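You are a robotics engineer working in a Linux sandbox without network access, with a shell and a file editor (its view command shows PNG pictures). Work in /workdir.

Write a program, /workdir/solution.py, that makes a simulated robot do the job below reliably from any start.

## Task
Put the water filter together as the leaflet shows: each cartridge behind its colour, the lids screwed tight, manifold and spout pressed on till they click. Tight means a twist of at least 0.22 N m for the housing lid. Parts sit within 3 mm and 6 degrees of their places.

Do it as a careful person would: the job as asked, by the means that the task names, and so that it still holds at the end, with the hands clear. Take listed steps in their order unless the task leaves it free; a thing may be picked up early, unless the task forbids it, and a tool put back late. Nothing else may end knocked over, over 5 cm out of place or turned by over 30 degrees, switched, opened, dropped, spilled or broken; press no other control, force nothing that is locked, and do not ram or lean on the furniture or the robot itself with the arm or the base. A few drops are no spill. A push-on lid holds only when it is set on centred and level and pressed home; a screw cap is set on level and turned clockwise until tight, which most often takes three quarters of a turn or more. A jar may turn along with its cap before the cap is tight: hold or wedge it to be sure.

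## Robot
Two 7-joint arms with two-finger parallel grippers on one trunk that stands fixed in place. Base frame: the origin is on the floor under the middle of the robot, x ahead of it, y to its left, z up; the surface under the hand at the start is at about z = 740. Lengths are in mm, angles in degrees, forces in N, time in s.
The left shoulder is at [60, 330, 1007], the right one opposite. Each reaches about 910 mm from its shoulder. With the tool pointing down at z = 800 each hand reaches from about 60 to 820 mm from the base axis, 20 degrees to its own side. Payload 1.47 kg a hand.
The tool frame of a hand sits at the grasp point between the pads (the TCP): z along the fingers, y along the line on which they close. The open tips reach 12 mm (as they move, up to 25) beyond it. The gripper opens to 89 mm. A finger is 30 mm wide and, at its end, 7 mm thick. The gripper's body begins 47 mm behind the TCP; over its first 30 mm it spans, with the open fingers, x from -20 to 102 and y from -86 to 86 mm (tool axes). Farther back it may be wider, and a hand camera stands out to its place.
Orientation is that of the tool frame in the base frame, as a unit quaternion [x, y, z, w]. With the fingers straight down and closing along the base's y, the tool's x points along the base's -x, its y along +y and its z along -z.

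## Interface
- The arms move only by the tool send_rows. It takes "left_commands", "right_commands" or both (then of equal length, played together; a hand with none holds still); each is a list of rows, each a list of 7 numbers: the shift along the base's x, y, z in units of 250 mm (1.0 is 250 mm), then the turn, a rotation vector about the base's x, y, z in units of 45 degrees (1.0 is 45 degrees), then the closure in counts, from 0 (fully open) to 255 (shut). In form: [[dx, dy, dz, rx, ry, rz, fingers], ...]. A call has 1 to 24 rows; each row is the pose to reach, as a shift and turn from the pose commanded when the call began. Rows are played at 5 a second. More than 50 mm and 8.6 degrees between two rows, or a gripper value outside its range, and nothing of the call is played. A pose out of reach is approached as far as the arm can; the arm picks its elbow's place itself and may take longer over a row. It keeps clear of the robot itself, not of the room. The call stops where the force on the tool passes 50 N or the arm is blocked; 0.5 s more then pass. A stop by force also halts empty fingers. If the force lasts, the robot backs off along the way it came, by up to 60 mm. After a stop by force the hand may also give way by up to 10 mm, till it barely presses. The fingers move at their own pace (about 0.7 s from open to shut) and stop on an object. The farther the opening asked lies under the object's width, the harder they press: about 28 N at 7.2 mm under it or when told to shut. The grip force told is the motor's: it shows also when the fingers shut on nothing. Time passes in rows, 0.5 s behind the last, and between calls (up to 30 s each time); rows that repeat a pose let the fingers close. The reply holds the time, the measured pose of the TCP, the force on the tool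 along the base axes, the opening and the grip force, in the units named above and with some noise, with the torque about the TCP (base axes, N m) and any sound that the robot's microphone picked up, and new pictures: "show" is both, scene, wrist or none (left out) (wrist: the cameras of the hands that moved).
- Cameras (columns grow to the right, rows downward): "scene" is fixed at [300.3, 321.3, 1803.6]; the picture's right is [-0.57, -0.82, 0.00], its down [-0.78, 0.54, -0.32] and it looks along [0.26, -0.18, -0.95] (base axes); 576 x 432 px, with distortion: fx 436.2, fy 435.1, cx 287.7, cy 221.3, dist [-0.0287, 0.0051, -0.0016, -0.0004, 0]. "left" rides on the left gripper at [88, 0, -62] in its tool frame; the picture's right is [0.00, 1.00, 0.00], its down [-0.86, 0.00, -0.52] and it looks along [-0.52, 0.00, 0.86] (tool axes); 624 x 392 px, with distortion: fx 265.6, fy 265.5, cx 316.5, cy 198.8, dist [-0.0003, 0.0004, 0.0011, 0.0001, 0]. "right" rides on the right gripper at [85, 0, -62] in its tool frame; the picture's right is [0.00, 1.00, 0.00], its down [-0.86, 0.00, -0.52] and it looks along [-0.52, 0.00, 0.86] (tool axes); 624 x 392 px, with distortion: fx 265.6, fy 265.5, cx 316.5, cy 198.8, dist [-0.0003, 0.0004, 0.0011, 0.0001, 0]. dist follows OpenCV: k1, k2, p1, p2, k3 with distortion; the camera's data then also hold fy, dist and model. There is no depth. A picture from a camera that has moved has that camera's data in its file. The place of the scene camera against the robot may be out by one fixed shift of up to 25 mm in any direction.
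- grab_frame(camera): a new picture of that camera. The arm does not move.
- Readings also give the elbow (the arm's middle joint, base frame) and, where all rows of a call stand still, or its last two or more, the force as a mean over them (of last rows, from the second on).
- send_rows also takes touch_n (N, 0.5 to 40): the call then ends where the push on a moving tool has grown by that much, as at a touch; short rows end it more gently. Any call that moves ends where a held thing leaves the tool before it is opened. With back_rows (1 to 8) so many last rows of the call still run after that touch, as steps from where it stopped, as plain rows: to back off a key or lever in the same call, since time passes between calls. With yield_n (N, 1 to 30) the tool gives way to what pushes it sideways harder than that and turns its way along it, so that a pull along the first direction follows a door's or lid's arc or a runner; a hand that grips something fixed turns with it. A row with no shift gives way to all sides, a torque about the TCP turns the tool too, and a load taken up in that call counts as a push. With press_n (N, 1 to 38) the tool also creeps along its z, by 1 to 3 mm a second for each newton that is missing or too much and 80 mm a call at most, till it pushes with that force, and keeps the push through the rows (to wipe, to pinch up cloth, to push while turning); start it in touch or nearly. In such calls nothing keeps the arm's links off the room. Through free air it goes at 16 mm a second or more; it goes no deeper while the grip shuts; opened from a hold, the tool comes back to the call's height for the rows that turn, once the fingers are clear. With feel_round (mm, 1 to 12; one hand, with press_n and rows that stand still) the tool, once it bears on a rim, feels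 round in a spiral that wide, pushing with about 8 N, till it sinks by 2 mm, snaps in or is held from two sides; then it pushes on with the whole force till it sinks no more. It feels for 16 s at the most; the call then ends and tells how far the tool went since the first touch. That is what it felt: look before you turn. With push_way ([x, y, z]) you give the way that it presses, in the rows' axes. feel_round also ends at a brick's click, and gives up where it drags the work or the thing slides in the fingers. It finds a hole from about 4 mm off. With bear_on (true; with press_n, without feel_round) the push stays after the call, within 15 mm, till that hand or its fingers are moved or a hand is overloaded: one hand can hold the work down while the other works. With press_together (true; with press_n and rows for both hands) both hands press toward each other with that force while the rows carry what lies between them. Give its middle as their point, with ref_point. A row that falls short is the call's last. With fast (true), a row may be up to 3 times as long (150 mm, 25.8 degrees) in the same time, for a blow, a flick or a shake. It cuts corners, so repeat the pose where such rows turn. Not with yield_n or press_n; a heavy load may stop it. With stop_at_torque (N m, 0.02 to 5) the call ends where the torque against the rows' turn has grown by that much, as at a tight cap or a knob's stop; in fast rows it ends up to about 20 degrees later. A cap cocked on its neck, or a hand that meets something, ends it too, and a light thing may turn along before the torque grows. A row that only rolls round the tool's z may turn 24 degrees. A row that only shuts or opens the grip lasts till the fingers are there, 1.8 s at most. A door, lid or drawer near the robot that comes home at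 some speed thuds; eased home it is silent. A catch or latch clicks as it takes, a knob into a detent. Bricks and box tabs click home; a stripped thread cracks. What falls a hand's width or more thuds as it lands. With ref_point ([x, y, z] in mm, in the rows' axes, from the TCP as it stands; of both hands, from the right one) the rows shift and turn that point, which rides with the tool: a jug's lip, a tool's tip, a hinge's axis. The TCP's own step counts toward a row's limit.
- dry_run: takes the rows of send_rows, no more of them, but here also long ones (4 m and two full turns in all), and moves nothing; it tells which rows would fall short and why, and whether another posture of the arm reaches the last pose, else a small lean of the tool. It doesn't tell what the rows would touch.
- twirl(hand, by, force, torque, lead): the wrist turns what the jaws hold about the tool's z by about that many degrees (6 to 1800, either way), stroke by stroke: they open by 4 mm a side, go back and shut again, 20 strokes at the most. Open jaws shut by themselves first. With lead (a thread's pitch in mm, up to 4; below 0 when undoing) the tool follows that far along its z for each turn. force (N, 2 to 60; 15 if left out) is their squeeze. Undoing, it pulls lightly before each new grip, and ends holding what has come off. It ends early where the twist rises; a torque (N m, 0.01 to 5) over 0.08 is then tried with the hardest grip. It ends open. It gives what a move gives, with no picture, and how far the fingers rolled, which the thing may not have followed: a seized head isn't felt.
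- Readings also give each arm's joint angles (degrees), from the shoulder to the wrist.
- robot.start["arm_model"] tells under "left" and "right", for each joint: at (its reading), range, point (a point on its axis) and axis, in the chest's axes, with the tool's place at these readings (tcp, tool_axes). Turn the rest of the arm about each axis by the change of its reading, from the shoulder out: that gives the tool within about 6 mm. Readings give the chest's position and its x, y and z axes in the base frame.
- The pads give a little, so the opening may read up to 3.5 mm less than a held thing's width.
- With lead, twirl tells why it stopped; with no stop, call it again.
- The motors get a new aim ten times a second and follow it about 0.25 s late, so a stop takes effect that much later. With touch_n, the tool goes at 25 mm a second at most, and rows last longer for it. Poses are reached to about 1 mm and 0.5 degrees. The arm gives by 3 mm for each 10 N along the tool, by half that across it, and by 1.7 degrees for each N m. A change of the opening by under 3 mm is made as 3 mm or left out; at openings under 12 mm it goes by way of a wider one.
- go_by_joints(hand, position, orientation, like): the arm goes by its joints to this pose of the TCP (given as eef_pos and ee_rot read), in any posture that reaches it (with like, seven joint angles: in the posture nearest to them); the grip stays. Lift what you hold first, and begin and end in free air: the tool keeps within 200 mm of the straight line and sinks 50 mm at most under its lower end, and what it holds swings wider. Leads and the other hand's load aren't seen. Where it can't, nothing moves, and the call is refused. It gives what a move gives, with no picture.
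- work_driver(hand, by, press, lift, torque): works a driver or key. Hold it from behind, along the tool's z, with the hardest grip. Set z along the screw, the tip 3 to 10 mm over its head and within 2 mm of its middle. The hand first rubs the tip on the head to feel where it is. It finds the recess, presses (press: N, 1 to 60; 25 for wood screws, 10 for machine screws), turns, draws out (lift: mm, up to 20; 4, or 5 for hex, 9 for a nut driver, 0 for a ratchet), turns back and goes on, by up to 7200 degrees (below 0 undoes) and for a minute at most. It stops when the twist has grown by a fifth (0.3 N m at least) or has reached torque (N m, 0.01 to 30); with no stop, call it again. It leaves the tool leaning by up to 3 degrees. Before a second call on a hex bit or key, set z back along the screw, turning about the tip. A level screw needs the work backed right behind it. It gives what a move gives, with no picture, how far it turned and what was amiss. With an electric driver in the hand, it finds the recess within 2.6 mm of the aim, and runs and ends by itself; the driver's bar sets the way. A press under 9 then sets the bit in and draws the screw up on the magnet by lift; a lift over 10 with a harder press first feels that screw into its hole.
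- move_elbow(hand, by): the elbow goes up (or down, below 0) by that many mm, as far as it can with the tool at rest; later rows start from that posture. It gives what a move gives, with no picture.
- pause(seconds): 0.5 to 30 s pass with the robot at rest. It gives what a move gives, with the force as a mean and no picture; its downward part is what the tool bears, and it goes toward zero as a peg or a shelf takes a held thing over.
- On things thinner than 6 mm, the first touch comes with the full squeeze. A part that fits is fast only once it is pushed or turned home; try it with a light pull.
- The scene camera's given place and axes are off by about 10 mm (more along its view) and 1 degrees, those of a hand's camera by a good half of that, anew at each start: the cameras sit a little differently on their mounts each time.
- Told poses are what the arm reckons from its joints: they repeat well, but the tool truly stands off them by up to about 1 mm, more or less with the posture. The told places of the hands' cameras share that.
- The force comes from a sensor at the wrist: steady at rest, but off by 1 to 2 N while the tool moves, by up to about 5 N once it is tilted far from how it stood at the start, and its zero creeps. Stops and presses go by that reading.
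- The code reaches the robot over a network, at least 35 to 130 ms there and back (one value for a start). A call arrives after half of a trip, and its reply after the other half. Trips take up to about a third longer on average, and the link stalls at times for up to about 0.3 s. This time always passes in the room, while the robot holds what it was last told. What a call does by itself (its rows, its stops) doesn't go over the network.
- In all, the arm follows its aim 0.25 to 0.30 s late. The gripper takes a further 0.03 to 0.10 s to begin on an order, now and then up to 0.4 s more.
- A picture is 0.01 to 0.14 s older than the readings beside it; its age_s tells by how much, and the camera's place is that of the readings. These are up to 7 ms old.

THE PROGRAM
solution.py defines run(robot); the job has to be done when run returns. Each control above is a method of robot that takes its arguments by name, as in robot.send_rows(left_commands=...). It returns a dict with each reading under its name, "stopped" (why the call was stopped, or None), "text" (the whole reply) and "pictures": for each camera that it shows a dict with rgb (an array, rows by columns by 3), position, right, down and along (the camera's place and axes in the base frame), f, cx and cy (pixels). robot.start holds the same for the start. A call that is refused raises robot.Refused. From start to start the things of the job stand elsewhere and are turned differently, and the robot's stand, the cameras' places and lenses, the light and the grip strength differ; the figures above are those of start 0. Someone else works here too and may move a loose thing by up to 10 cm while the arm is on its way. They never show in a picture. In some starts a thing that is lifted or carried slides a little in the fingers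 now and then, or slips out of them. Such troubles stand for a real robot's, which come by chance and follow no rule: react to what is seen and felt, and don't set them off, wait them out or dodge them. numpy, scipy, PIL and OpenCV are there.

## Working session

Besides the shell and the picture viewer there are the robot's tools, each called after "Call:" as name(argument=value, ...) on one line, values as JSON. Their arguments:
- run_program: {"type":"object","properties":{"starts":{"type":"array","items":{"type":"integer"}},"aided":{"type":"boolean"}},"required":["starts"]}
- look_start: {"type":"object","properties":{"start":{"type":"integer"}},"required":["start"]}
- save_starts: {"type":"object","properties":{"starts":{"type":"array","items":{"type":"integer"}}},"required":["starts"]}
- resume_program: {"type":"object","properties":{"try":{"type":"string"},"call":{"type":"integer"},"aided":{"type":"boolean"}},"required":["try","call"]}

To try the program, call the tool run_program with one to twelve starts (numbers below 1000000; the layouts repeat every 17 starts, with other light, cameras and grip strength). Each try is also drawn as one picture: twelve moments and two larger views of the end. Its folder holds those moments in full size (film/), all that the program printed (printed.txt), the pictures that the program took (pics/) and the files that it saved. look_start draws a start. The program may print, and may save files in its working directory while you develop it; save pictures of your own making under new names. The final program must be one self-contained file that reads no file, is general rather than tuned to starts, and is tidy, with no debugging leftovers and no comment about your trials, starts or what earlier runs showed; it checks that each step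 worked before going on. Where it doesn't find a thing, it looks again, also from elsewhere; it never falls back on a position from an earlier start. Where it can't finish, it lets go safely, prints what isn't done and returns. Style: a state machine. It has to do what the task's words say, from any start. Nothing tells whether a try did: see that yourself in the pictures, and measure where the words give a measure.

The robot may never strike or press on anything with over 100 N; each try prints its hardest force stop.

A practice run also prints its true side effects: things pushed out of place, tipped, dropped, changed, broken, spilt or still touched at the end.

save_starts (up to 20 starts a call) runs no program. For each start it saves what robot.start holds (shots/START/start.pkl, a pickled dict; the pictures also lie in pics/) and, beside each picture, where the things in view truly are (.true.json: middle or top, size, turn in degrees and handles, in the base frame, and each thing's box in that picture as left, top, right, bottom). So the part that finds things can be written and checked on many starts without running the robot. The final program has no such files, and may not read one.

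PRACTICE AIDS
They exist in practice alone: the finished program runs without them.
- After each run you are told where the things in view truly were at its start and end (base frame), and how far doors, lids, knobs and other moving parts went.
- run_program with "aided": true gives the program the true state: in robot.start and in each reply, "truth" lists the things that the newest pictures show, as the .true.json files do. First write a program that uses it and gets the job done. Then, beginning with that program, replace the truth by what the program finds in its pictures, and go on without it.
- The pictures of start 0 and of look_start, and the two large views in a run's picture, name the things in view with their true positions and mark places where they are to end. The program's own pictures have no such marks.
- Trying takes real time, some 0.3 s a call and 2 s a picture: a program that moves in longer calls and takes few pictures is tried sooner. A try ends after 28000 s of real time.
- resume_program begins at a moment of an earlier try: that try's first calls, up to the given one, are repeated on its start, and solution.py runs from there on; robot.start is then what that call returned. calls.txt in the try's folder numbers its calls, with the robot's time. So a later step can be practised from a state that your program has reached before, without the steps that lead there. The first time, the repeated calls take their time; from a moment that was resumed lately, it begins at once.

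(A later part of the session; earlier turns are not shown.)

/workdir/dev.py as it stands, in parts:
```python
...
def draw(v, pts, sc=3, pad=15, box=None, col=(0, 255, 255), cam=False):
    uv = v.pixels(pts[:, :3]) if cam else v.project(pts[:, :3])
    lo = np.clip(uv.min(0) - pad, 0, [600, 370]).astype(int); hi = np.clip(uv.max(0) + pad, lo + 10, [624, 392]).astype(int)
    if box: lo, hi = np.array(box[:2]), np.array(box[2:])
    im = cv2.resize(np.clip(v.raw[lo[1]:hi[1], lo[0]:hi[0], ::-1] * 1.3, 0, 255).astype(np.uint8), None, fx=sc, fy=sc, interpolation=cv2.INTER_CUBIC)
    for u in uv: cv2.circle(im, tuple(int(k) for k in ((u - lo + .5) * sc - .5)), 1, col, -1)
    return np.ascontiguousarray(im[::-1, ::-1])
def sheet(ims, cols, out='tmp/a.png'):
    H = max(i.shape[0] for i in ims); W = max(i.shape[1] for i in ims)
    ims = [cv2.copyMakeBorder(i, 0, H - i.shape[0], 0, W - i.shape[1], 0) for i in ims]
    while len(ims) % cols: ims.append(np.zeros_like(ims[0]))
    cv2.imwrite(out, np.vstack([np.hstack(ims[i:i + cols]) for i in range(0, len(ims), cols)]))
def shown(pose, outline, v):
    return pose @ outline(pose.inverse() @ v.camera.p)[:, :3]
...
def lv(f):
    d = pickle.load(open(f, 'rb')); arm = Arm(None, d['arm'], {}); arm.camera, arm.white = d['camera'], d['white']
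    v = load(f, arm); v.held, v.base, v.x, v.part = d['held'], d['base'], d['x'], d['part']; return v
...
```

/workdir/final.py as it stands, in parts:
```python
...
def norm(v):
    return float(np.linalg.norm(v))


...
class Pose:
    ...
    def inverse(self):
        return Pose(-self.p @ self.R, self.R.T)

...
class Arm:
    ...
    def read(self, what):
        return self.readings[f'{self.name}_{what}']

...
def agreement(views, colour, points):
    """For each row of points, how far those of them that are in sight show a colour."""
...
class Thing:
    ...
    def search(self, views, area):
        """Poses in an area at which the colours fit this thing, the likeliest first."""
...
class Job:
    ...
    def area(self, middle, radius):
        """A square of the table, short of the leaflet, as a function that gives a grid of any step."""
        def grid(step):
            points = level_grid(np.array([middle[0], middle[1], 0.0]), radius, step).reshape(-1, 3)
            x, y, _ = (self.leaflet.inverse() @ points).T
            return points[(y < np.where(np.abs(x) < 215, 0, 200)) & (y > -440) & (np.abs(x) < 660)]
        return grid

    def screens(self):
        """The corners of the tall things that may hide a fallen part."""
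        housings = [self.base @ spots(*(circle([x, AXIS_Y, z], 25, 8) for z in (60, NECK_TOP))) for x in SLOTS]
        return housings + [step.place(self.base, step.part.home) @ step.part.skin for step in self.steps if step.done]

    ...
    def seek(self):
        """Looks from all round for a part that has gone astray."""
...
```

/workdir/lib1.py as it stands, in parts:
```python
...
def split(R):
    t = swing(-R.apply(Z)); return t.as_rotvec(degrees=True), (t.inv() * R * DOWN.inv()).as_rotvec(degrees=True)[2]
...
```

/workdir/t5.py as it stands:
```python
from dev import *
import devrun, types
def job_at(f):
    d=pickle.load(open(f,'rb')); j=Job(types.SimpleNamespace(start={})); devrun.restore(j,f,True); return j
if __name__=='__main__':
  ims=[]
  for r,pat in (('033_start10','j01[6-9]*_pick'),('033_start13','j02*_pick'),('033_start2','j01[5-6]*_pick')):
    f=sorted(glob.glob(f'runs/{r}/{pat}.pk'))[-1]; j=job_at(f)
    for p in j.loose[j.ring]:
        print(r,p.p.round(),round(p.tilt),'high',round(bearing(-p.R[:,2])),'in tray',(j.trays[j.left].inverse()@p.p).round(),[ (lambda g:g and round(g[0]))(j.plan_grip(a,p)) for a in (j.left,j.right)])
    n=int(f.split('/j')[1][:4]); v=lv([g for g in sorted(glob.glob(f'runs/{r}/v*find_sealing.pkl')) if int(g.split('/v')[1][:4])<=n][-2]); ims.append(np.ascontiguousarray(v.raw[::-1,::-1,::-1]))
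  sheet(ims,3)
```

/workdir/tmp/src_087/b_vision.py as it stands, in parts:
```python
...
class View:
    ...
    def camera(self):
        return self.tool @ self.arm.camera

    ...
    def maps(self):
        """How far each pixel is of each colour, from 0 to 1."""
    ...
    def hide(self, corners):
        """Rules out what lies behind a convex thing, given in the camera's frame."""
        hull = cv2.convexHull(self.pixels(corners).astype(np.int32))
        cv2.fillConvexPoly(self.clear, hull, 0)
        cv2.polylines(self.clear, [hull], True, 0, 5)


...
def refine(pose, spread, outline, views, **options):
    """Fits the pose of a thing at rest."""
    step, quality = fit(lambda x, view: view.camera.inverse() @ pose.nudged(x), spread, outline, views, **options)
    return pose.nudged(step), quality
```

```bash
cd /workdir && for s in 87 116 118 117; do echo == $s; sed -n '/\[spout\]/,$p' runs/087_start$s/log.txt | grep -E "DROPPED|TROUBLE|GAVE|put_down|drag|thud|loose|tool \[|right \[|left \["  | cut -c1-190 | head -34; done
```

```text
== 87
   right [ 624.5 -289.8  746.1] err [ 0.  -0.9  0.4] tilt 0.1/1
   tool [ 624.9 -289.9  816.4] lean [ 0.   0.2 -0. ] twist 275 opening 9.9 held [-0.1  0.  72.2]
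   #200 heard thud ([-0.1, 0.0, -0.1], [0.0, 0.0, -0.4])
   DROPPED at [ 531.5 -127.5  962.7] 12 23
   TROUBLE it slipped out of the fingers right [ 531.5 -127.5  962.7] 0.0
   loose [([693.0, 116.0, 759.0], 73, 'err [252.8 154.6  35.6] tilt 72.9/44'), ([685.0, 156.0, 764.0], 106, 'err [266.4 197.7  13.1] tilt 105.6/44')]
   #227 posture left [83.9, -18.2, -72.9, 103.6, -17.7, 82.3, -105.5]
   TROUBLE it is not where it was seen left [ 683.9  128.5 1046.2] 88.7
   TROUBLE it is not where it was seen right [ 643.6 -269.  1026.3] 88.4
   TROUBLE it is not where it was seen right [ 614.3 -259.4 1014.3] 88.4
   #270 posture left [87.3, -20.8, -74.6, 103.0, -20.0, 83.6, -104.0]
   TROUBLE it is not where it was seen left [ 694.6  161.9 1046.7] 88.7
   TROUBLE it is not where it was seen right [ 655.8 -294.8 1014.2] 88.4
   TROUBLE it is not where it was seen right [ 642.9 -264.9 1013.9] 88.4
   right [ 624.5 -289.8  746.1] err [ 165.  -172.9   39.4] tilt 0.1/44
   TROUBLE it is not where it was seen left [519.7 118.  949.8] 88.7
   TROUBLE it is not where it was seen left [478.6 159.3 949.5] 88.7
   TROUBLE it is not where it was seen left [489.7 269.9 894.4] 88.7
   TROUBLE it is not where it was seen right [486.1 -12.1 949.6] 88.4
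   right [ 624.5 -289.8  746.1] err [ 165.  -172.9   39.4] tilt 0.1/44
   TROUBLE it is not where it was seen right [ 624.9 -261.8 1014.7] 88.4
   right [ 624.5 -289.8  746.1] err [ 165.  -172.9   39.4] tilt 0.1/44
   TROUBLE it is not where it was seen right [ 594.9 -290.8 1014.3] 88.4
   TROUBLE it is not where it was seen right [ 509.3 -129.5  949.6] 88.4
   TROUBLE it is not where it was seen right [ 652.7 -282.7 1014.2] 88.4
   right [ 624.5 -289.8  746.1] err [ 165.  -172.9   39.4] tilt 0.1/44
   TROUBLE it is not where it was seen right [ 311.1 -555.3  893.5] 88.4
   right [ 624.5 -289.8  746.1] 
   TROUBLE it is not where it was seen left [475.9 161.9 949.7] 88.7
   TROUBLE it is not where it was seen left [551.9  13.  954.3] 88.7
   TROUBLE it is not where it was seen left [485.5 141.1 950.1] 88.7
   left [ 624.5 -289.8  746.1] err [ 165.  -172.9   39.4] tilt 0.1/44
   TROUBLE it is not where it was seen right [492.3 -15.8 961.1] 88.4
   right [ 624.5 -289.8  746.1] err [ 165.  -172.9   39.4] tilt 0.1/44
== 116
   right [ 605.1 -347.4  746. ] err [-0.3 -0.1 -0. ] tilt 0.5/1
   tool [ 605.1 -346.4  816.3] lean [-1.  -0.2  0. ] twist 273 opening 10.0 held [-0.2  0.  72. ]
   DROPPED at [ 536.1 -114.7 1010.6] 21 24
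   TROUBLE it slipped out of the fingers right [ 536.1 -114.7 1010.6] 0.0
   loose [([553.0, -207.0, 756.0], 89, 'err [-0.9 -0.6  1.6] tilt 89.0/90'), ([476.0, 64.0, 746.0], 72, 'err [  4.9 293.9   0.8] tilt 72.0/90')]
   right [ 553.2 -206.4  755.5] err [-0.9 -0.3  1.9] tilt 88.8/90
   tool [ 511.  -212.   774.8] lean [  6.2 -47.6   0. ] twist 187 opening 18.0 held [14.5  0.  44.7]
   #265 heard pop, thud, thud, thud ([-0.3, 0.3, -0.4], [0.4, -0.2, -0.6])
   TROUBLE it is not in its place right [ 519.4 -142.4 1086.8] 88.8
   loose [([477.0, 145.0, 774.0], 109, 'err [418.7 363.  728.5] tilt 108.6/79'), ([476.0, 64.0, 746.0], 72, 'err [419.9 383.9 721.8] tilt 72.0/79')]
   #301 posture left [82.5, -17.4, -72.1, 104.0, -17.0, 81.6, -106.2]
   TROUBLE it is not where it was seen left [505.  142.  949.2] 88.8
   TROUBLE it is not where it was seen left [495.6 205.8 890.6] 88.8
   TROUBLE it is not where it was seen left [516.  212.1 885.8] 88.8
   TROUBLE it is not where it was seen right [531.9 -50.2 949. ] 88.8
   #373 posture left [92.2, -29.4, -73.7, 102.9, -28.2, 86.4, -97.2]
   TROUBLE it is not where it was seen left [502.2 220.8 885. ] 88.8
   TROUBLE it is not where it was seen left [510.6 134.7 949.6] 88.8
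   TROUBLE it is not where it was seen left [509.2 214.3 887.2] 88.8
   TROUBLE it is not where it was seen left [457.4 199.  891.3] 88.8
   #431 posture left [95.1, -33.5, -73.6, 102.2, -31.7, 88.6, -94.4]
   TROUBLE it is not where it was seen left [520.1 216.  885.6] 88.8
   TROUBLE it is not where it was seen left [526.4  32.7 950.2] 88.8
   TROUBLE it is not where it was seen right [531.5 -48.2 949.7] 88.8
   TROUBLE it is not where it was seen left [505.8 212.7 896.1] 88.8
   TROUBLE it is not where it was seen right [532.6 -55.8 950.2] 88.8
   #524 posture left [95.6, -34.1, -73.2, 102.2, -32.8, 89.1, -93.8]
   TROUBLE it is not where it was seen left [517.7  36.9 950.3] 88.8
   TROUBLE it is not where it was seen left [533.8  31.4 949.8] 88.8
   TROUBLE it is not where it was seen left [516.1 213.6 885.9] 88.8
   TROUBLE it is not where it was seen right [530.5 -48.4 949.8] 88.8
   #596 posture left [97.7, -37.8, -72.5, 101.8, -36.1, 91.1, -91.3]
   TROUBLE it is not where it was seen left [515.9 215.6 886.1] 88.8
   TROUBLE it is not where it was seen right [527.  -50.5 950. ] 88.8
== 118
   right [ 617.6 -222.7  745.9] err [ 0.7 -0.7  0.2] tilt 0.4/1
   tool [ 617.4 -221.9  816.4] lean [ 0.3  0.7 -0. ] twist 283 opening 9.9 held [-0.8  0.  71.6]
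   #211 heard thud ([0.0, 0.3, 0.2], [-0.5, -0.3, 0.0])
   DROPPED at [ 520.6  -46.  1005.9] 18 24
   TROUBLE it slipped out of the fingers right [ 520.6  -46.1 1005.8] 0.0
   loose [([712.0, 117.0, 768.0], 104, 'err [246.8 221.6   3.9] tilt 103.6/94')]
   #238 posture left [78.5, -14.5, -70.1, 104.2, -13.8, 80.8, -108.8]
   TROUBLE it is not where it was seen left [655.8 247.3 888.3] 88.7
   left [ 617.6 -222.7  745.9] err [ 173.7 -140.7   33.2] tilt 0.4/94
   TROUBLE it is not where it was seen left [503.3 201.3 949.6] 88.7
   TROUBLE it is not where it was seen left [493.  146.6 949.4] 88.7
   left [ 617.6 -222.7  745.9] err [ 173.7 -140.7   33.2] tilt 0.4/94
   TROUBLE it is not where it was seen left [485.6 195.7 949.7] 88.7
   left [ 617.6 -222.7  745.9] err [ 173.7 -140.7   33.2] tilt 0.4/94
   #320 posture left [97.4, -37.9, -72.4, 101.8, -35.6, 91.0, -91.4]
   TROUBLE it is not where it was seen left [492.3 141.1 949.9] 88.7
   TROUBLE it is not where it was seen left [498.5 196.8 949.2] 88.7
   left [ 617.6 -222.7  745.9] err [ 173.7 -140.7   33.2] tilt 0.4/94
   TROUBLE it is not where it was seen left [504.6 130.6 950.1] 88.7
   TROUBLE it is not where it was seen right [ 623.7 -252.3 1014.8] 88.7
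   TROUBLE it is not where it was seen right [ 645.4 -227.5 1027.3] 88.7
   TROUBLE it is not where it was seen left [484.3 149.1 949.8] 88.7
   left [ 617.6 -222.7  745.9] err [ 173.7 -140.7   33.2] tilt 0.4/94
   #418 posture left [99.0, -39.6, -72.4, 101.3, -37.4, 92.5, -90.5]
   TROUBLE it is not where it was seen left [479.1 186.4 949.9] 88.7
   left [ 617.6 -222.7  745.9] err [ 173.7 -140.7   33.2] tilt 0.4/94
   TROUBLE it is not where it was seen left [510.6 196.1 949.5] 88.7
   TROUBLE it is not where it was seen left [478.  199.  949.4] 88.7
   #465 posture left [89.4, -24.7, -74.3, 103.3, -23.5, 84.3, -100.8]
   left [ 617.6 -222.7  745.9] err [ 173.7 -140.7   33.2] tilt 0.4/94
   TROUBLE it is not where it was seen left [495.6 200.9 949.7] 88.7
   TROUBLE it is not where it was seen left [486.2 141.  949.2] 88.7
   left [ 617.6 -222.7  745.9] err [ 173.7 -140.7   33.2] tilt 0.4/94
   TROUBLE it is not where it was seen left [488.1 202.4 949.2] 88.7
== 117
   right [ 675.8 -139.6  746. ] err [ 0.5 -0.6  0.3] tilt 0.1/1
   tool [ 675.6 -139.3  816.4] lean [-0.1  0.4  0. ] twist 287 opening 10.1 held [ 0.2 -0.  71.7]
   DROPPED at [614.4 -33.  859.3] 5 23
   TROUBLE it slipped out of the fingers right [614.1 -33.9 859.3] 0.0
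   loose [([643.0, -67.0, 752.0], 84, 'err [ 0.1 -0.4 -0.1] tilt 84.1/85'), ([734.0, 256.0, 787.0], 109, 'err [161.3 238.4   1.5] tilt 108.9/85')]
   left [641.6 -68.  753.3] err [-0.6 -0.6  1. ] tilt 84.2/85
   TROUBLE the arm did not get through left [652.1 -24.4 822.2] 88.8
   left [641.6 -68.1 753.5] err [-0.5 -0.7  0.9] tilt 84.9/85
   TROUBLE the fingers met something on their way down left [666.1 -24.9 821.8] 31.9
   left [641.5 -68.2 753.9] err [-0.4 -0.6  1.2] tilt 85.3/85
   TROUBLE the fingers met something on their way down left [667.3 -23.  819.4] 32.4
   left [641.6 -68.1 754. ] err [-0.5 -0.7  1.2] tilt 85.2/85
   TROUBLE the fingers met something on their way down left [666.6   7.4 825.7] 32.4
   left [641.8 -68.1 753.3] err [-0.3 -0.6  0.9] tilt 84.6/85
   TROUBLE the fingers met something on their way down left [664.6 -24.9 815.5] 31.9
   left [641.6 -68.3 753.9] err [-0.5 -0.9  1.1] tilt 85.3/85
   TROUBLE it is not where it was seen left [647.5   5.4 806.9] 31.9
   left [641.5 -68.  753.6] err [-0.6 -0.6  0.9] tilt 84.8/85
   TROUBLE the fingers met something on their way down left [663.8   5.7 810.7] 31.7
   left [642.  -68.1 753.3] err [-0.2 -0.8  0.7] tilt 84.8/85
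   TROUBLE the fingers met something on their way down left [659.6 -26.1 811.6] 32.4
   left [641.8 -68.3 753.7] err [-0.4 -0.9  1.1] tilt 85.0/85
   TROUBLE the fingers met something on their way down left [662.4   5.5 809. ] 32.4
   left [641.7 -68.1 753.7] err [-0.4 -0.7  1. ] tilt 84.8/85
   TROUBLE the fingers met something on their way down left [660.3 -25.1 811.8] 31.9
   left [641.7 -67.9 754.1] err [-0.3 -0.4  1.5] tilt 85.0/85
   TROUBLE the fingers met something on their way down left [663.1   5.4 809.3] 32.4
   left [641.9 -67.9 753.6] err [-0.4 -0.6  1.1] tilt 84.8/85
   TROUBLE the fingers met something on their way down left [661.2 -25.2 824.2] 32.4
   left [641.6 -67.9 754.6] err [-0.3 -0.4  1.5] tilt 85.7/85
   TROUBLE the fingers met something on their way down left [666.1   5.3 810. ] 31.7
   left [641.7 -68.3 753.6] err [-0.2 -0.8  1. ] tilt 85.1/85
   TROUBLE the fingers met something on their way down left [662.2 -25.5 812.4] 31.7
   #525 posture left [65.4, 50.2, -70.1, 74.1, 46.8, 85.6, 91.7]
```

```bash
cd /workdir && python - <<'EOF'
import glob,re,collections
runs=collections.defaultdict(list)
for f in sorted(glob.glob('runs/*/log.txt')):
    L=open(f).read().split('\n'); st=''
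    if L[0].startswith('resume'): continue
    name=f.split('/')[1]; picks=0; ev=[]
    for i,l in enumerate(L):
        if l.startswith('#'): st=l
        if l.startswith('   tool ['): picks+=1
        if 'TROUBLE it slipped' in l and not any('DROPPED' in x for x in L[max(0,i-3):i]): ev.append(st.split(' ',2)[2]+' '+l.split('fingers')[1])
    runs[int(name.split('start')[1])].append((name,picks,ev))
tot=0;n=0
for s in sorted(runs):
    for name,picks,ev in runs[s]:
        tot+=picks
        if ev and int(name[:3])>=30: print(name,picks,ev)
print(tot,len(runs))
EOF
```

```text
038_start9 12 ['put_down [white cartridge on housing 1]  left [538.5 462.2 857.2] 0.0', 'pick [orange cartridge on housing 3]  left [535.  549.5 958.9] 0.0', 'pick [orange cartridge on housing 3]  left [534.1 548.4 959.6] 0.0']
038_start10 4 ['recover [orange cartridge on housing 3]  left [488.7 142.1 979.9] 0.0']
033_start15 11 ['align [spout]  right [610.7 -17.4 918.8] 0.0']
049_start19 13 ['align [spout]  right [ 545.3 -143.6  908.4] 0.0']
049_start25 14 ['align [lid on housing 3]  right [ 612.7 -144.5  837.3] 0.0', 'put_down [spout]  right [ 585.5 -133.3  818.5] 0.0']
049_start26 13 ['align [lid on housing 3]  right [403.3 -71.6 844.5] 0.0']
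049_start28 11 ['pick [black cartridge on housing 2]  left [599.6 350.6 960.2] 0.0', 'pick [sealing ring on housing 3]  left [705.  532.3 797.7] 0.0']
054_start36 13 ['align [sealing ring on housing 3]  left [621.1 385.8 813.7] 0.0', 'align [lid on housing 3]  right [ 467.1 -154.7  894.3] 0.0']
060_start51 10 ['align [manifold]  right [551.4  54.1 942.8] 0.0']
074_start72 5 ['align [lid on housing 3]  right [ 542.2 -124.8  940.8] 0.0']
083_start83 19 ['pick [white cartridge on housing 1]  left [626.8 541.6 959.3] 0.0', 'pick [white cartridge on housing 1]  left [649.3 311.5 894.7] 0.0', 'pick [black cartridge on housing 2]  left [629.  442.1 958.2] 0.0']
087_start83 10 ['align [lid on housing 1]  left [539.6   3.3 931.1] 0.0', 'pick [spout]  right [590.    9.5 825.2] 0.0']
083_start87 15 ['pick [white cartridge on housing 1]  left [631.8 142.8 894. ] 0.0', 'put_down [white cartridge on housing 1]  left [629.6 142.8 818.8] 0.9']
083_start88 7 ['press [spout]  left [571.4  53.1 948.7] 0.0']
087_start114 9 ['align [black cartridge on housing 2]  left [570.  321.  894.5] 0.0']
1142 96
```

```bash
cd /workdir && sed -n '/DROPPED at \[ 536.1/,+24p' runs/087_start116/log.txt | cut -c1-260; cat dev.py | head -50; ls runs/087_start87/v*seek* runs/087_start118/v*seek*
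```

```text
   DROPPED at [ 536.1 -114.7 1010.6] 21 24
   TROUBLE it slipped out of the fingers right [ 536.1 -114.7 1010.6] 0.0
   > spout: it slipped out of the fingers
#196 497s recover [spout]
#198 500s seek [spout]
   loose [([553.0, -207.0, 756.0], 89, 'err [-0.9 -0.6  1.6] tilt 89.0/90'), ([476.0, 64.0, 746.0], 72, 'err [  4.9 293.9   0.8] tilt 72.0/90')]
#219 533s find [spout]
   right [ 553.2 -206.4  755.5] err [-0.9 -0.3  1.9] tilt 88.8/90
#228 575s pick [spout]
   tool [ 511.  -212.   774.8] lean [  6.2 -47.6   0. ] twist 187 opening 18.0 held [14.5  0.  44.7]
#242 611s align [spout]
#252 631s set_on [spout]
   foot [-0.3  0.2  2. ]
#257 640s press [spout]
   #261 heard snap ([-0.3, 0.3, -0.4], [-0.1, -1.3, 14.2])
#264 647s check [spout]
   #265 heard pop, thud, thud, thud ([-0.3, 0.3, -0.4], [0.4, -0.2, -0.6])
   TROUBLE it is not in its place right [ 519.4 -142.4 1086.8] 88.8
   > spout: it is not in its place
#276 663s recover [spout]
#278 666s seek [spout]
   loose [([477.0, 145.0, 774.0], 109, 'err [418.7 363.  728.5] tilt 108.6/79'), ([476.0, 64.0, 746.0], 72, 'err [419.9 383.9 721.8] tilt 72.0/79')]
#298 694s find [spout]
   #301 posture left [82.5, -17.4, -72.1, 104.0, -17.0, 81.6, -106.2]
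   TROUBLE it is not where it was seen left [505.  142.  949.2] 88.8
import pickle, glob, os, time
from src.f_job import *
DATA = {8: 'runs/019_start8', **{s: f'runs/020_start{s}' for s in (1, 3, 6, 9, 11, 12, 14)}}
def load(f, arm):
    d = pickle.load(open(f, 'rb'))
    arm.readings.update({arm.name + '_eef_pos': d['tcp'], arm.name + '_ee_rot': d['quat'], arm.name + '_opening': d.get('opening', 88.7)})
    v = View(d, arm); v.truth = d.get('truth'); v.raw = d['rgb']; v.name = f; return v
def true(v, name): return [t for t in v.truth if name in t['name']]
def draw(v, pts, sc=3, pad=15, box=None, col=(0, 255, 255), cam=False):
    uv = v.pixels(pts[:, :3]) if cam else v.project(pts[:, :3])
    lo = np.clip(uv.min(0) - pad, 0, [600, 370]).astype(int); hi = np.clip(uv.max(0) + pad, lo + 10, [624, 392]).astype(int)
    if box: lo, hi = np.array(box[:2]), np.array(box[2:])
    im = cv2.resize(np.clip(v.raw[lo[1]:hi[1], lo[0]:hi[0], ::-1] * 1.3, 0, 255).astype(np.uint8), None, fx=sc, fy=sc, interpolation=cv2.INTER_CUBIC)
    for u in uv: cv2.circle(im, tuple(int(k) for k in ((u - lo + .5) * sc - .5)), 1, col, -1)
    return np.ascontiguousarray(im[::-1, ::-1])
def sheet(ims, cols, out='tmp/a.png'):
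    H = max(i.shape[0] for i in ims); W = max(i.shape[1] for i in ims)
    ims = [cv2.copyMakeBorder(i, 0, H - i.shape[0], 0, W - i.shape[1], 0) for i in ims]
    while len(ims) % cols: ims.append(np.zeros_like(ims[0]))
    cv2.imwrite(out, np.vstack([np.hstack(ims[i:i + cols]) for i in range(0, len(ims), cols)]))
def shown(pose, outline, v):
    return pose @ outline(pose.inverse() @ v.camera.p)[:, :3]
def rect(v, O, A, B, ar, br, sc=4, grid=10):
    a = np.arange(ar[0], ar[1], 1 / sc); b = np.arange(br[1], br[0], -1 / sc)
    P = np.array(O, float) + a[None, :, None] * np.array(A, float) + b[:, None, None] * np.array(B, float)
    uv = v.project(P).astype(np.float32)
    im = np.ascontiguousarray(np.clip(cv2.remap(v.raw, uv, None, cv2.INTER_CUBIC)[:, :, ::-1] * 1.3, 0, 255).astype(np.uint8))
    for t in range(int(np.ceil(ar[0] / grid) * grid), ar[1], grid):
        x = int((t - ar[0]) * sc); cv2.putText(im, str(t), (x - 10, 10), 0, 0.35, (0, 255, 255), 1)
        for w in range(int(np.ceil(br[0] / grid) * grid), br[1], grid):
            y = int((br[1] - w) * sc); cv2.drawMarker(im, (x, y), (0, 0, 255), cv2.MARKER_CROSS, 3, 1); cv2.putText(im, str(w), (0, y + 4), 0, 0.35, (0, 255, 255), 1)
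    return im
def setup(s, h):
    cal = pickle.load(open('tmp/cal.pk', 'rb')); arm = Arm(None, h, {}); arm.camera, base = cal[s, h][:2]
    if len(cal[s, h]) > 2: arm.white = cal[s, h][2]
    return arm, base, lambda n: load(f'{DATA[s]}/{h[0]}_{n}.pkl', arm)
def tpose(t, z): return Pose([*t['centre'][:2], z], turn(Z * t['yaw']))
_T = {}
def true(v, name):
    d = os.path.dirname(v.name)
    if d not in _T: _T[d] = pickle.load(open(d + '/r_sp1.pkl', 'rb'))['truth'] if os.path.exists(d + '/r_sp1.pkl') else None
    return [t for t in _T[d] or v.truth if name in t['name']]
def dims(model, g0, gs, pose, spread, views, signal):
    g0 = np.array(g0, float); gs = np.array(gs, float); g = g0.copy(); sp = np.array(spread, float)
    for reach in (4, 2, 1.5):
        obs = []
        for v in views:
            pl = v.camera.inverse() @ pose; eye = pl.inverse().p; o = model(g, eye)
            p, at, ac, _ = find_edges(v, pl, o, reach, signal); obs.append((eye, [np.flatnonzero((o[:, :3] == q).all(1))[0] for q in p], at, ac))
        r = lambda y: np.concatenate([((v.project(pose.nudged(y[:6] * sp) @ model(g0 + y[6:] * gs, e)[i, :3]) - at) * ac).sum(1) for v, (e, i, at, ac) in zip(views, obs)] + [y * .2])
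runs/087_start118/v0217_seek_spout.pkl
runs/087_start118/v0219_seek_spout.pkl
runs/087_start118/v0221_seek_spout.pkl
runs/087_start118/v0223_seek_spout.pkl
runs/087_start118/v0225_seek_spout.pkl
runs/087_start118/v0227_seek_spout.pkl
runs/087_start118/v0229_seek_spout.pkl
runs/087_start118/v0231_seek_spout.pkl
runs/087_start118/v0233_seek_spout.pkl
runs/087_start118/v0235_seek_spout.pkl
runs/087_start87/v0206_seek_spout.pkl
runs/087_start87/v0208_seek_spout.pkl
runs/087_start87/v0210_seek_spout.pkl
runs/087_start87/v0212_seek_spout.pkl
runs/087_start87/v0214_seek_spout.pkl
runs/087_start87/v0216_seek_spout.pkl
runs/087_start87/v0218_seek_spout.pkl
runs/087_start87/v0220_seek_spout.pkl
runs/087_start87/v0222_seek_spout.pkl
runs/087_start87/v0224_seek_spout.pkl
```

```bash
cd /workdir && cat > t34.py <<'EOF'
from t5 import *
ims=[]
for r,ns in (('087_start87',(218,220,222,224)),('087_start118',(229,231,233,235))):
    for n in ns:
        v=lv(glob.glob(f'runs/{r}/v{n:04d}*')[0]); ims.append(cv2.resize(np.ascontiguousarray(v.raw[::-1,::-1,::-1]),None,fx=.7,fy=.7,interpolation=cv2.INTER_AREA))
sheet(ims,4)
EOF
python t34.py
```

```text
(no output)
```

View /workdir/tmp/a.png

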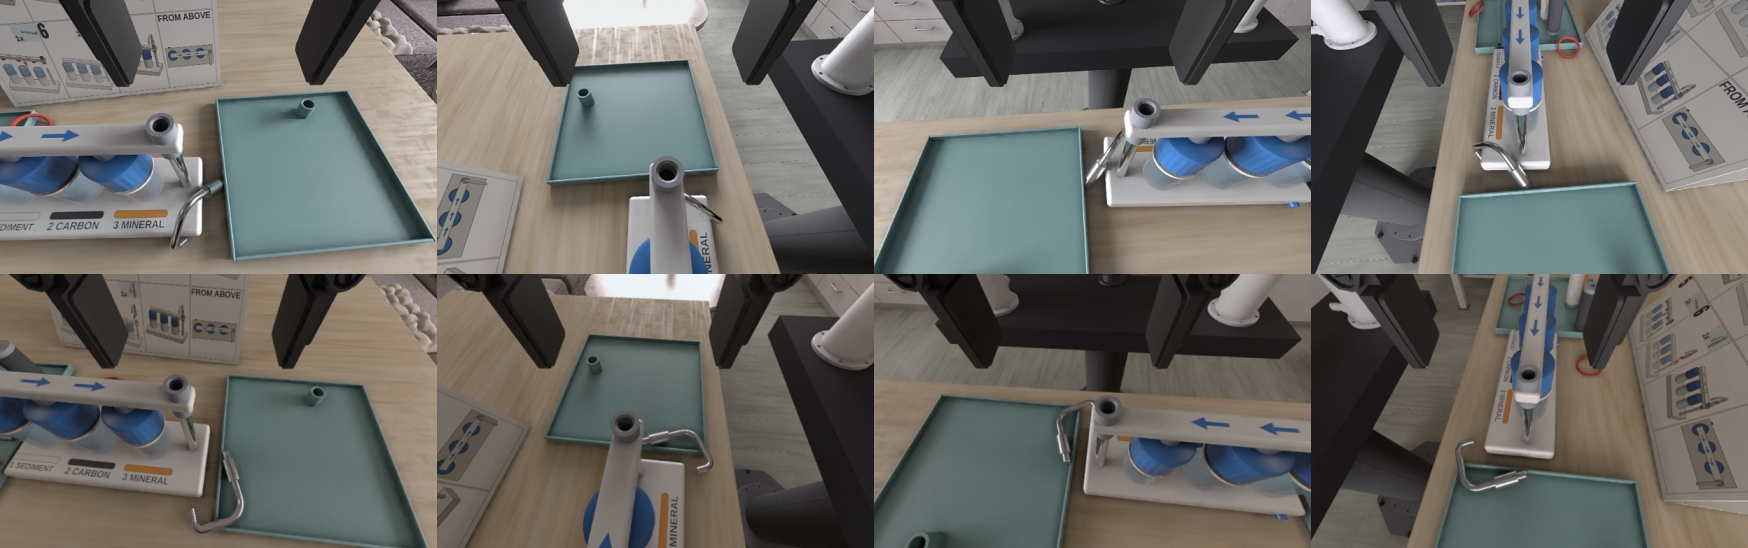

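```bash
cd /workdir && grep -n "metal" src/b_vision.py; cat > t35.py <<'EOF'
import sys
from t5 import *
r=sys.argv[1]; ns=list(map(int,sys.argv[2:]))
j=job_at(sorted(glob.glob(f'runs/{r}/j*seek.pk'))[0])
views=[lv(glob.glob(f'runs/{r}/v{n:04d}*')[0]) for n in ns]
T=[t for v in views for t in v.truth if 'spout' in t['name']][0]; print(T)
for view, screen in itertools.product(views, j.screens()): view.hide(view.camera.inverse() @ screen)
asp=j.spout.fallen
G=asp.search(views,j.area(views[0].tool.p,250))
c=lambda p:p@[33,0,49.3]
print(len(G),[ (k,round(norm(c(g)-T['centre']))) for k,g in enumerate(G) if norm(c(g)-T['centre'])<40])
G2=asp.search(views,j.area(np.array(T['centre']),70))
F=sorted((asp.refine(g,views) for g in G2),key=lambda f:-f[1])
for p,q in F[:6]: print(round(q,2),(c(p)-T['centre']).round(),round(p.tilt),[round(agreement(views,col,(p@pts)[None])[0],2) for col,pts in asp.probes])
p=F[0][0]
ims=[]
for v in views:
    ims.append(draw(v,shown(p,asp.outline,v),3,25))
for v in views:
    raw=v.raw; v.raw=np.dstack([v.maps['metal']*190]*3).astype(np.uint8); ims.append(draw(v,shown(p,asp.outline,v),3,25)); v.raw=raw
sheet(ims,4)
EOF
python t35.py 087_start118 229 231 233 235
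```

```text
95:                'metal': cv2.dilate(ramp(cv2.morphologyEx(grey, cv2.MORPH_GRADIENT, np.ones((5, 5))), 0.15, 0.35)
{'name': 'swivel spout', 'centre': [445.0, -49.0, 762.0], 'size': [18.0, 84.0, 99.0], 'yaw': 93.0, 'tilt': 94, 'foot_top_z': [740.0, 784.0]}
150 [(114, 12), (121, 14), (122, 10)]
0.7 [-0. -0.  1.] 93 [np.float32(1.0), np.float32(1.0), np.float32(0.99), np.float32(0.39)]
0.7 [-0. -0.  2.] 96 [np.float32(1.0), np.float32(1.0), np.float32(0.99), np.float32(0.39)]
0.68 [-0. -0.  2.] 97 [np.float32(1.0), np.float32(1.0), np.float32(0.99), np.float32(0.39)]
0.61 [ 1. -1.  3.] 95 [np.float32(1.0), np.float32(1.0), np.float32(0.99), np.float32(0.4)]
0.49 [-5. -1.  2.] 106 [np.float32(1.0), np.float32(1.0), np.float32(0.99), np.float32(0.45)]
0.48 [-7. -4.  6.] 112 [np.float32(1.0), np.float32(0.93), np.float32(0.98), np.float32(0.57)]
```

View /workdir/tmp/a.png

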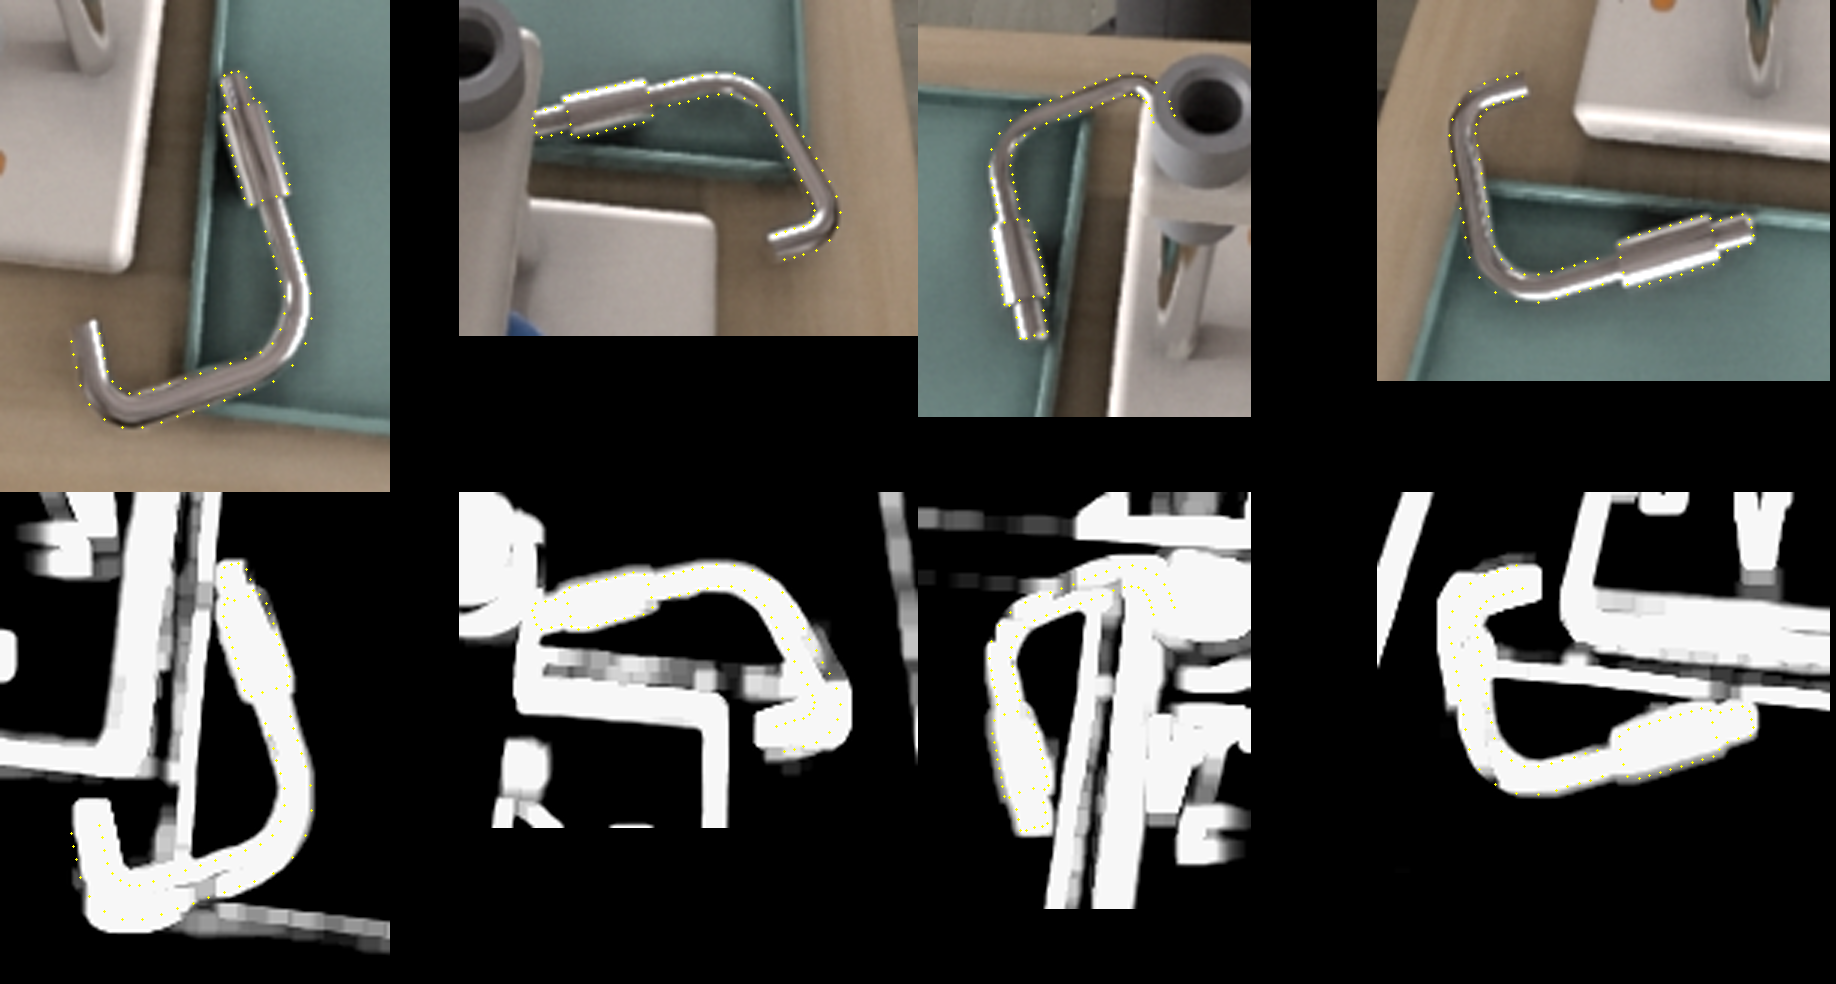

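```bash
cd /workdir && cat > t36.py <<'EOF'
import sys, multiprocessing as mp
from t5 import *
def cases():
    for jf in sorted(glob.glob('runs/*/j*seek.pk')):
        r=os.path.dirname(jf); n=int(os.path.basename(jf)[1:5])
        nxt=[int(os.path.basename(f)[1:5]) for f in sorted(glob.glob(r+'/j*.pk')) if int(os.path.basename(f)[1:5])>n]
        vs=[f for f in sorted(glob.glob(r+'/v*seek_spout.pkl')) if n<int(os.path.basename(f)[1:5])<=(nxt[0] if nxt else 1e9)][-4:]
        if len(vs)==4: yield jf,vs
def one(a):
    jf,vs=a
    try: j=job_at(jf)
    except Exception as e: return f'{jf} {e}'
    views=[lv(f) for f in vs]
    T=[t for v in views for t in v.truth or [] if 'spout' in t['name']]
    if not T or T[0]['tilt']<20 or T[0]['centre'][2]<700: return None
    T=T[0]
    for view, screen in itertools.product(views, j.screens()): view.hide(view.camera.inverse() @ screen)
    asp=j.spout.fallen; c=lambda p:p@[33,0,49.3]
    t=time.time(); G=asp.search(views,j.area(views[0].tool.p,250)); t=time.time()-t
    F=sorted((asp.refine(g,views) for g in G),key=lambda f:-f[1])
    def d(p,q): return f"{q:.2f} {[round(float(agreement(views,col,(p@pts)[None])[0]),2) for col,pts in asp.probes][1:]}"
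    real=[f for f in F if norm(c(f[0])-T['centre'])<5]; ghost=[f for f in F if norm(c(f[0])-T['centre'])>40 and all(agreement(views,col,(f[0]@pts)[None])[0]>.5 for col,pts in asp.probes[:3])]
    return f"{jf[5:-8]} tilt {T['tilt']} {t:.0f}s first {([k for k,g in enumerate(G) if norm(c(g)-T['centre'])<15]+[None])[0]} real {real and d(*real[0])} ghost {ghost and d(*ghost[0])}"
if __name__=='__main__':
    with mp.Pool(os.cpu_count()) as P:
        for r in P.imap(one,list(cases())):
            if r: print(r,flush=True)
EOF
nproc; OMP_NUM_THREADS=1 timeout 560 python t36.py
```

```text
2
037_start1/j0212 tilt 73 13s first 41 real 0.61 [0.93, 1.0, 0.75] ghost 0.51 [0.97, 0.88, 1.0]
037_start12/j0186 tilt 93 10s first 2 real 0.64 [0.93, 0.95, 1.0] ghost 0.54 [0.89, 0.83, 0.65]
039_start0/j0177 tilt 83 13s first 3 real 0.63 [0.95, 1.0, 0.75] ghost 0.62 [0.7, 0.68, 0.89]
039_start16/j0186 tilt 85 10s first 69 real 0.62 [0.74, 0.92, 1.0] ghost 0.50 [0.76, 0.55, 0.61]
039_start3/j0189 tilt 86 12s first 3 real 0.52 [1.0, 1.0, 0.84] ghost 0.67 [0.75, 0.83, 0.92]
049_start19/j0388 tilt 83 12s first 2 real 0.65 [0.8, 1.0, 0.75] ghost 0.49 [0.91, 0.75, 0.76]
083_start85/j0216 tilt 66 11s first 3 real 0.56 [0.88, 1.0, 0.82] ghost 0.48 [0.83, 0.71, 1.0]
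083_start86/j0219 tilt 52 12s first 41 real [] ghost 0.62 [1.0, 0.83, 0.68]
083_start88/j0195 tilt 93 8s first 2 real 0.69 [0.93, 0.98, 1.0] ghost 0.68 [0.95, 0.58, 1.0]
083_start88/j0251 tilt 93 11s first 0 real 0.63 [1.0, 1.0, 1.0] ghost 0.47 [0.76, 0.85, 0.75]
083_start93/j0209 tilt 93 11s first 1 real 0.56 [1.0, 0.99, 0.8] ghost 0.48 [0.88, 0.56, 0.9]
087_start112/j0222 tilt 93 19s first 3 real 0.64 [0.88, 0.99, 1.0] ghost 0.76 [0.61, 1.0, 0.79]
087_start116/j0198 tilt 90 13s first 0 real 0.64 [0.99, 0.96, 0.9] ghost 0.54 [0.53, 0.56, 0.64]
087_start117/j0200 tilt 85 7s first 61 real 0.67 [0.77, 0.97, 1.0] ghost 0.55 [0.93, 0.9, 0.74]
087_start118/j0214 tilt 94 8s first 114 real 0.69 [1.0, 0.99, 0.39] ghost 0.51 [0.69, 0.67, 0.97]
087_start83/j0247 tilt 58 7s first 43 real 0.57 [1.0, 0.95, 0.74] ghost 0.56 [0.97, 0.94, 0.48]
087_start83/j0280 tilt 58 10s first 65 real 0.55 [1.0, 0.98, 0.86] ghost 0.54 [0.9, 0.84, 0.98]
087_start87/j0203 tilt 44 12s first None real [] ghost 0.51 [0.76, 0.74, 0.87]
```

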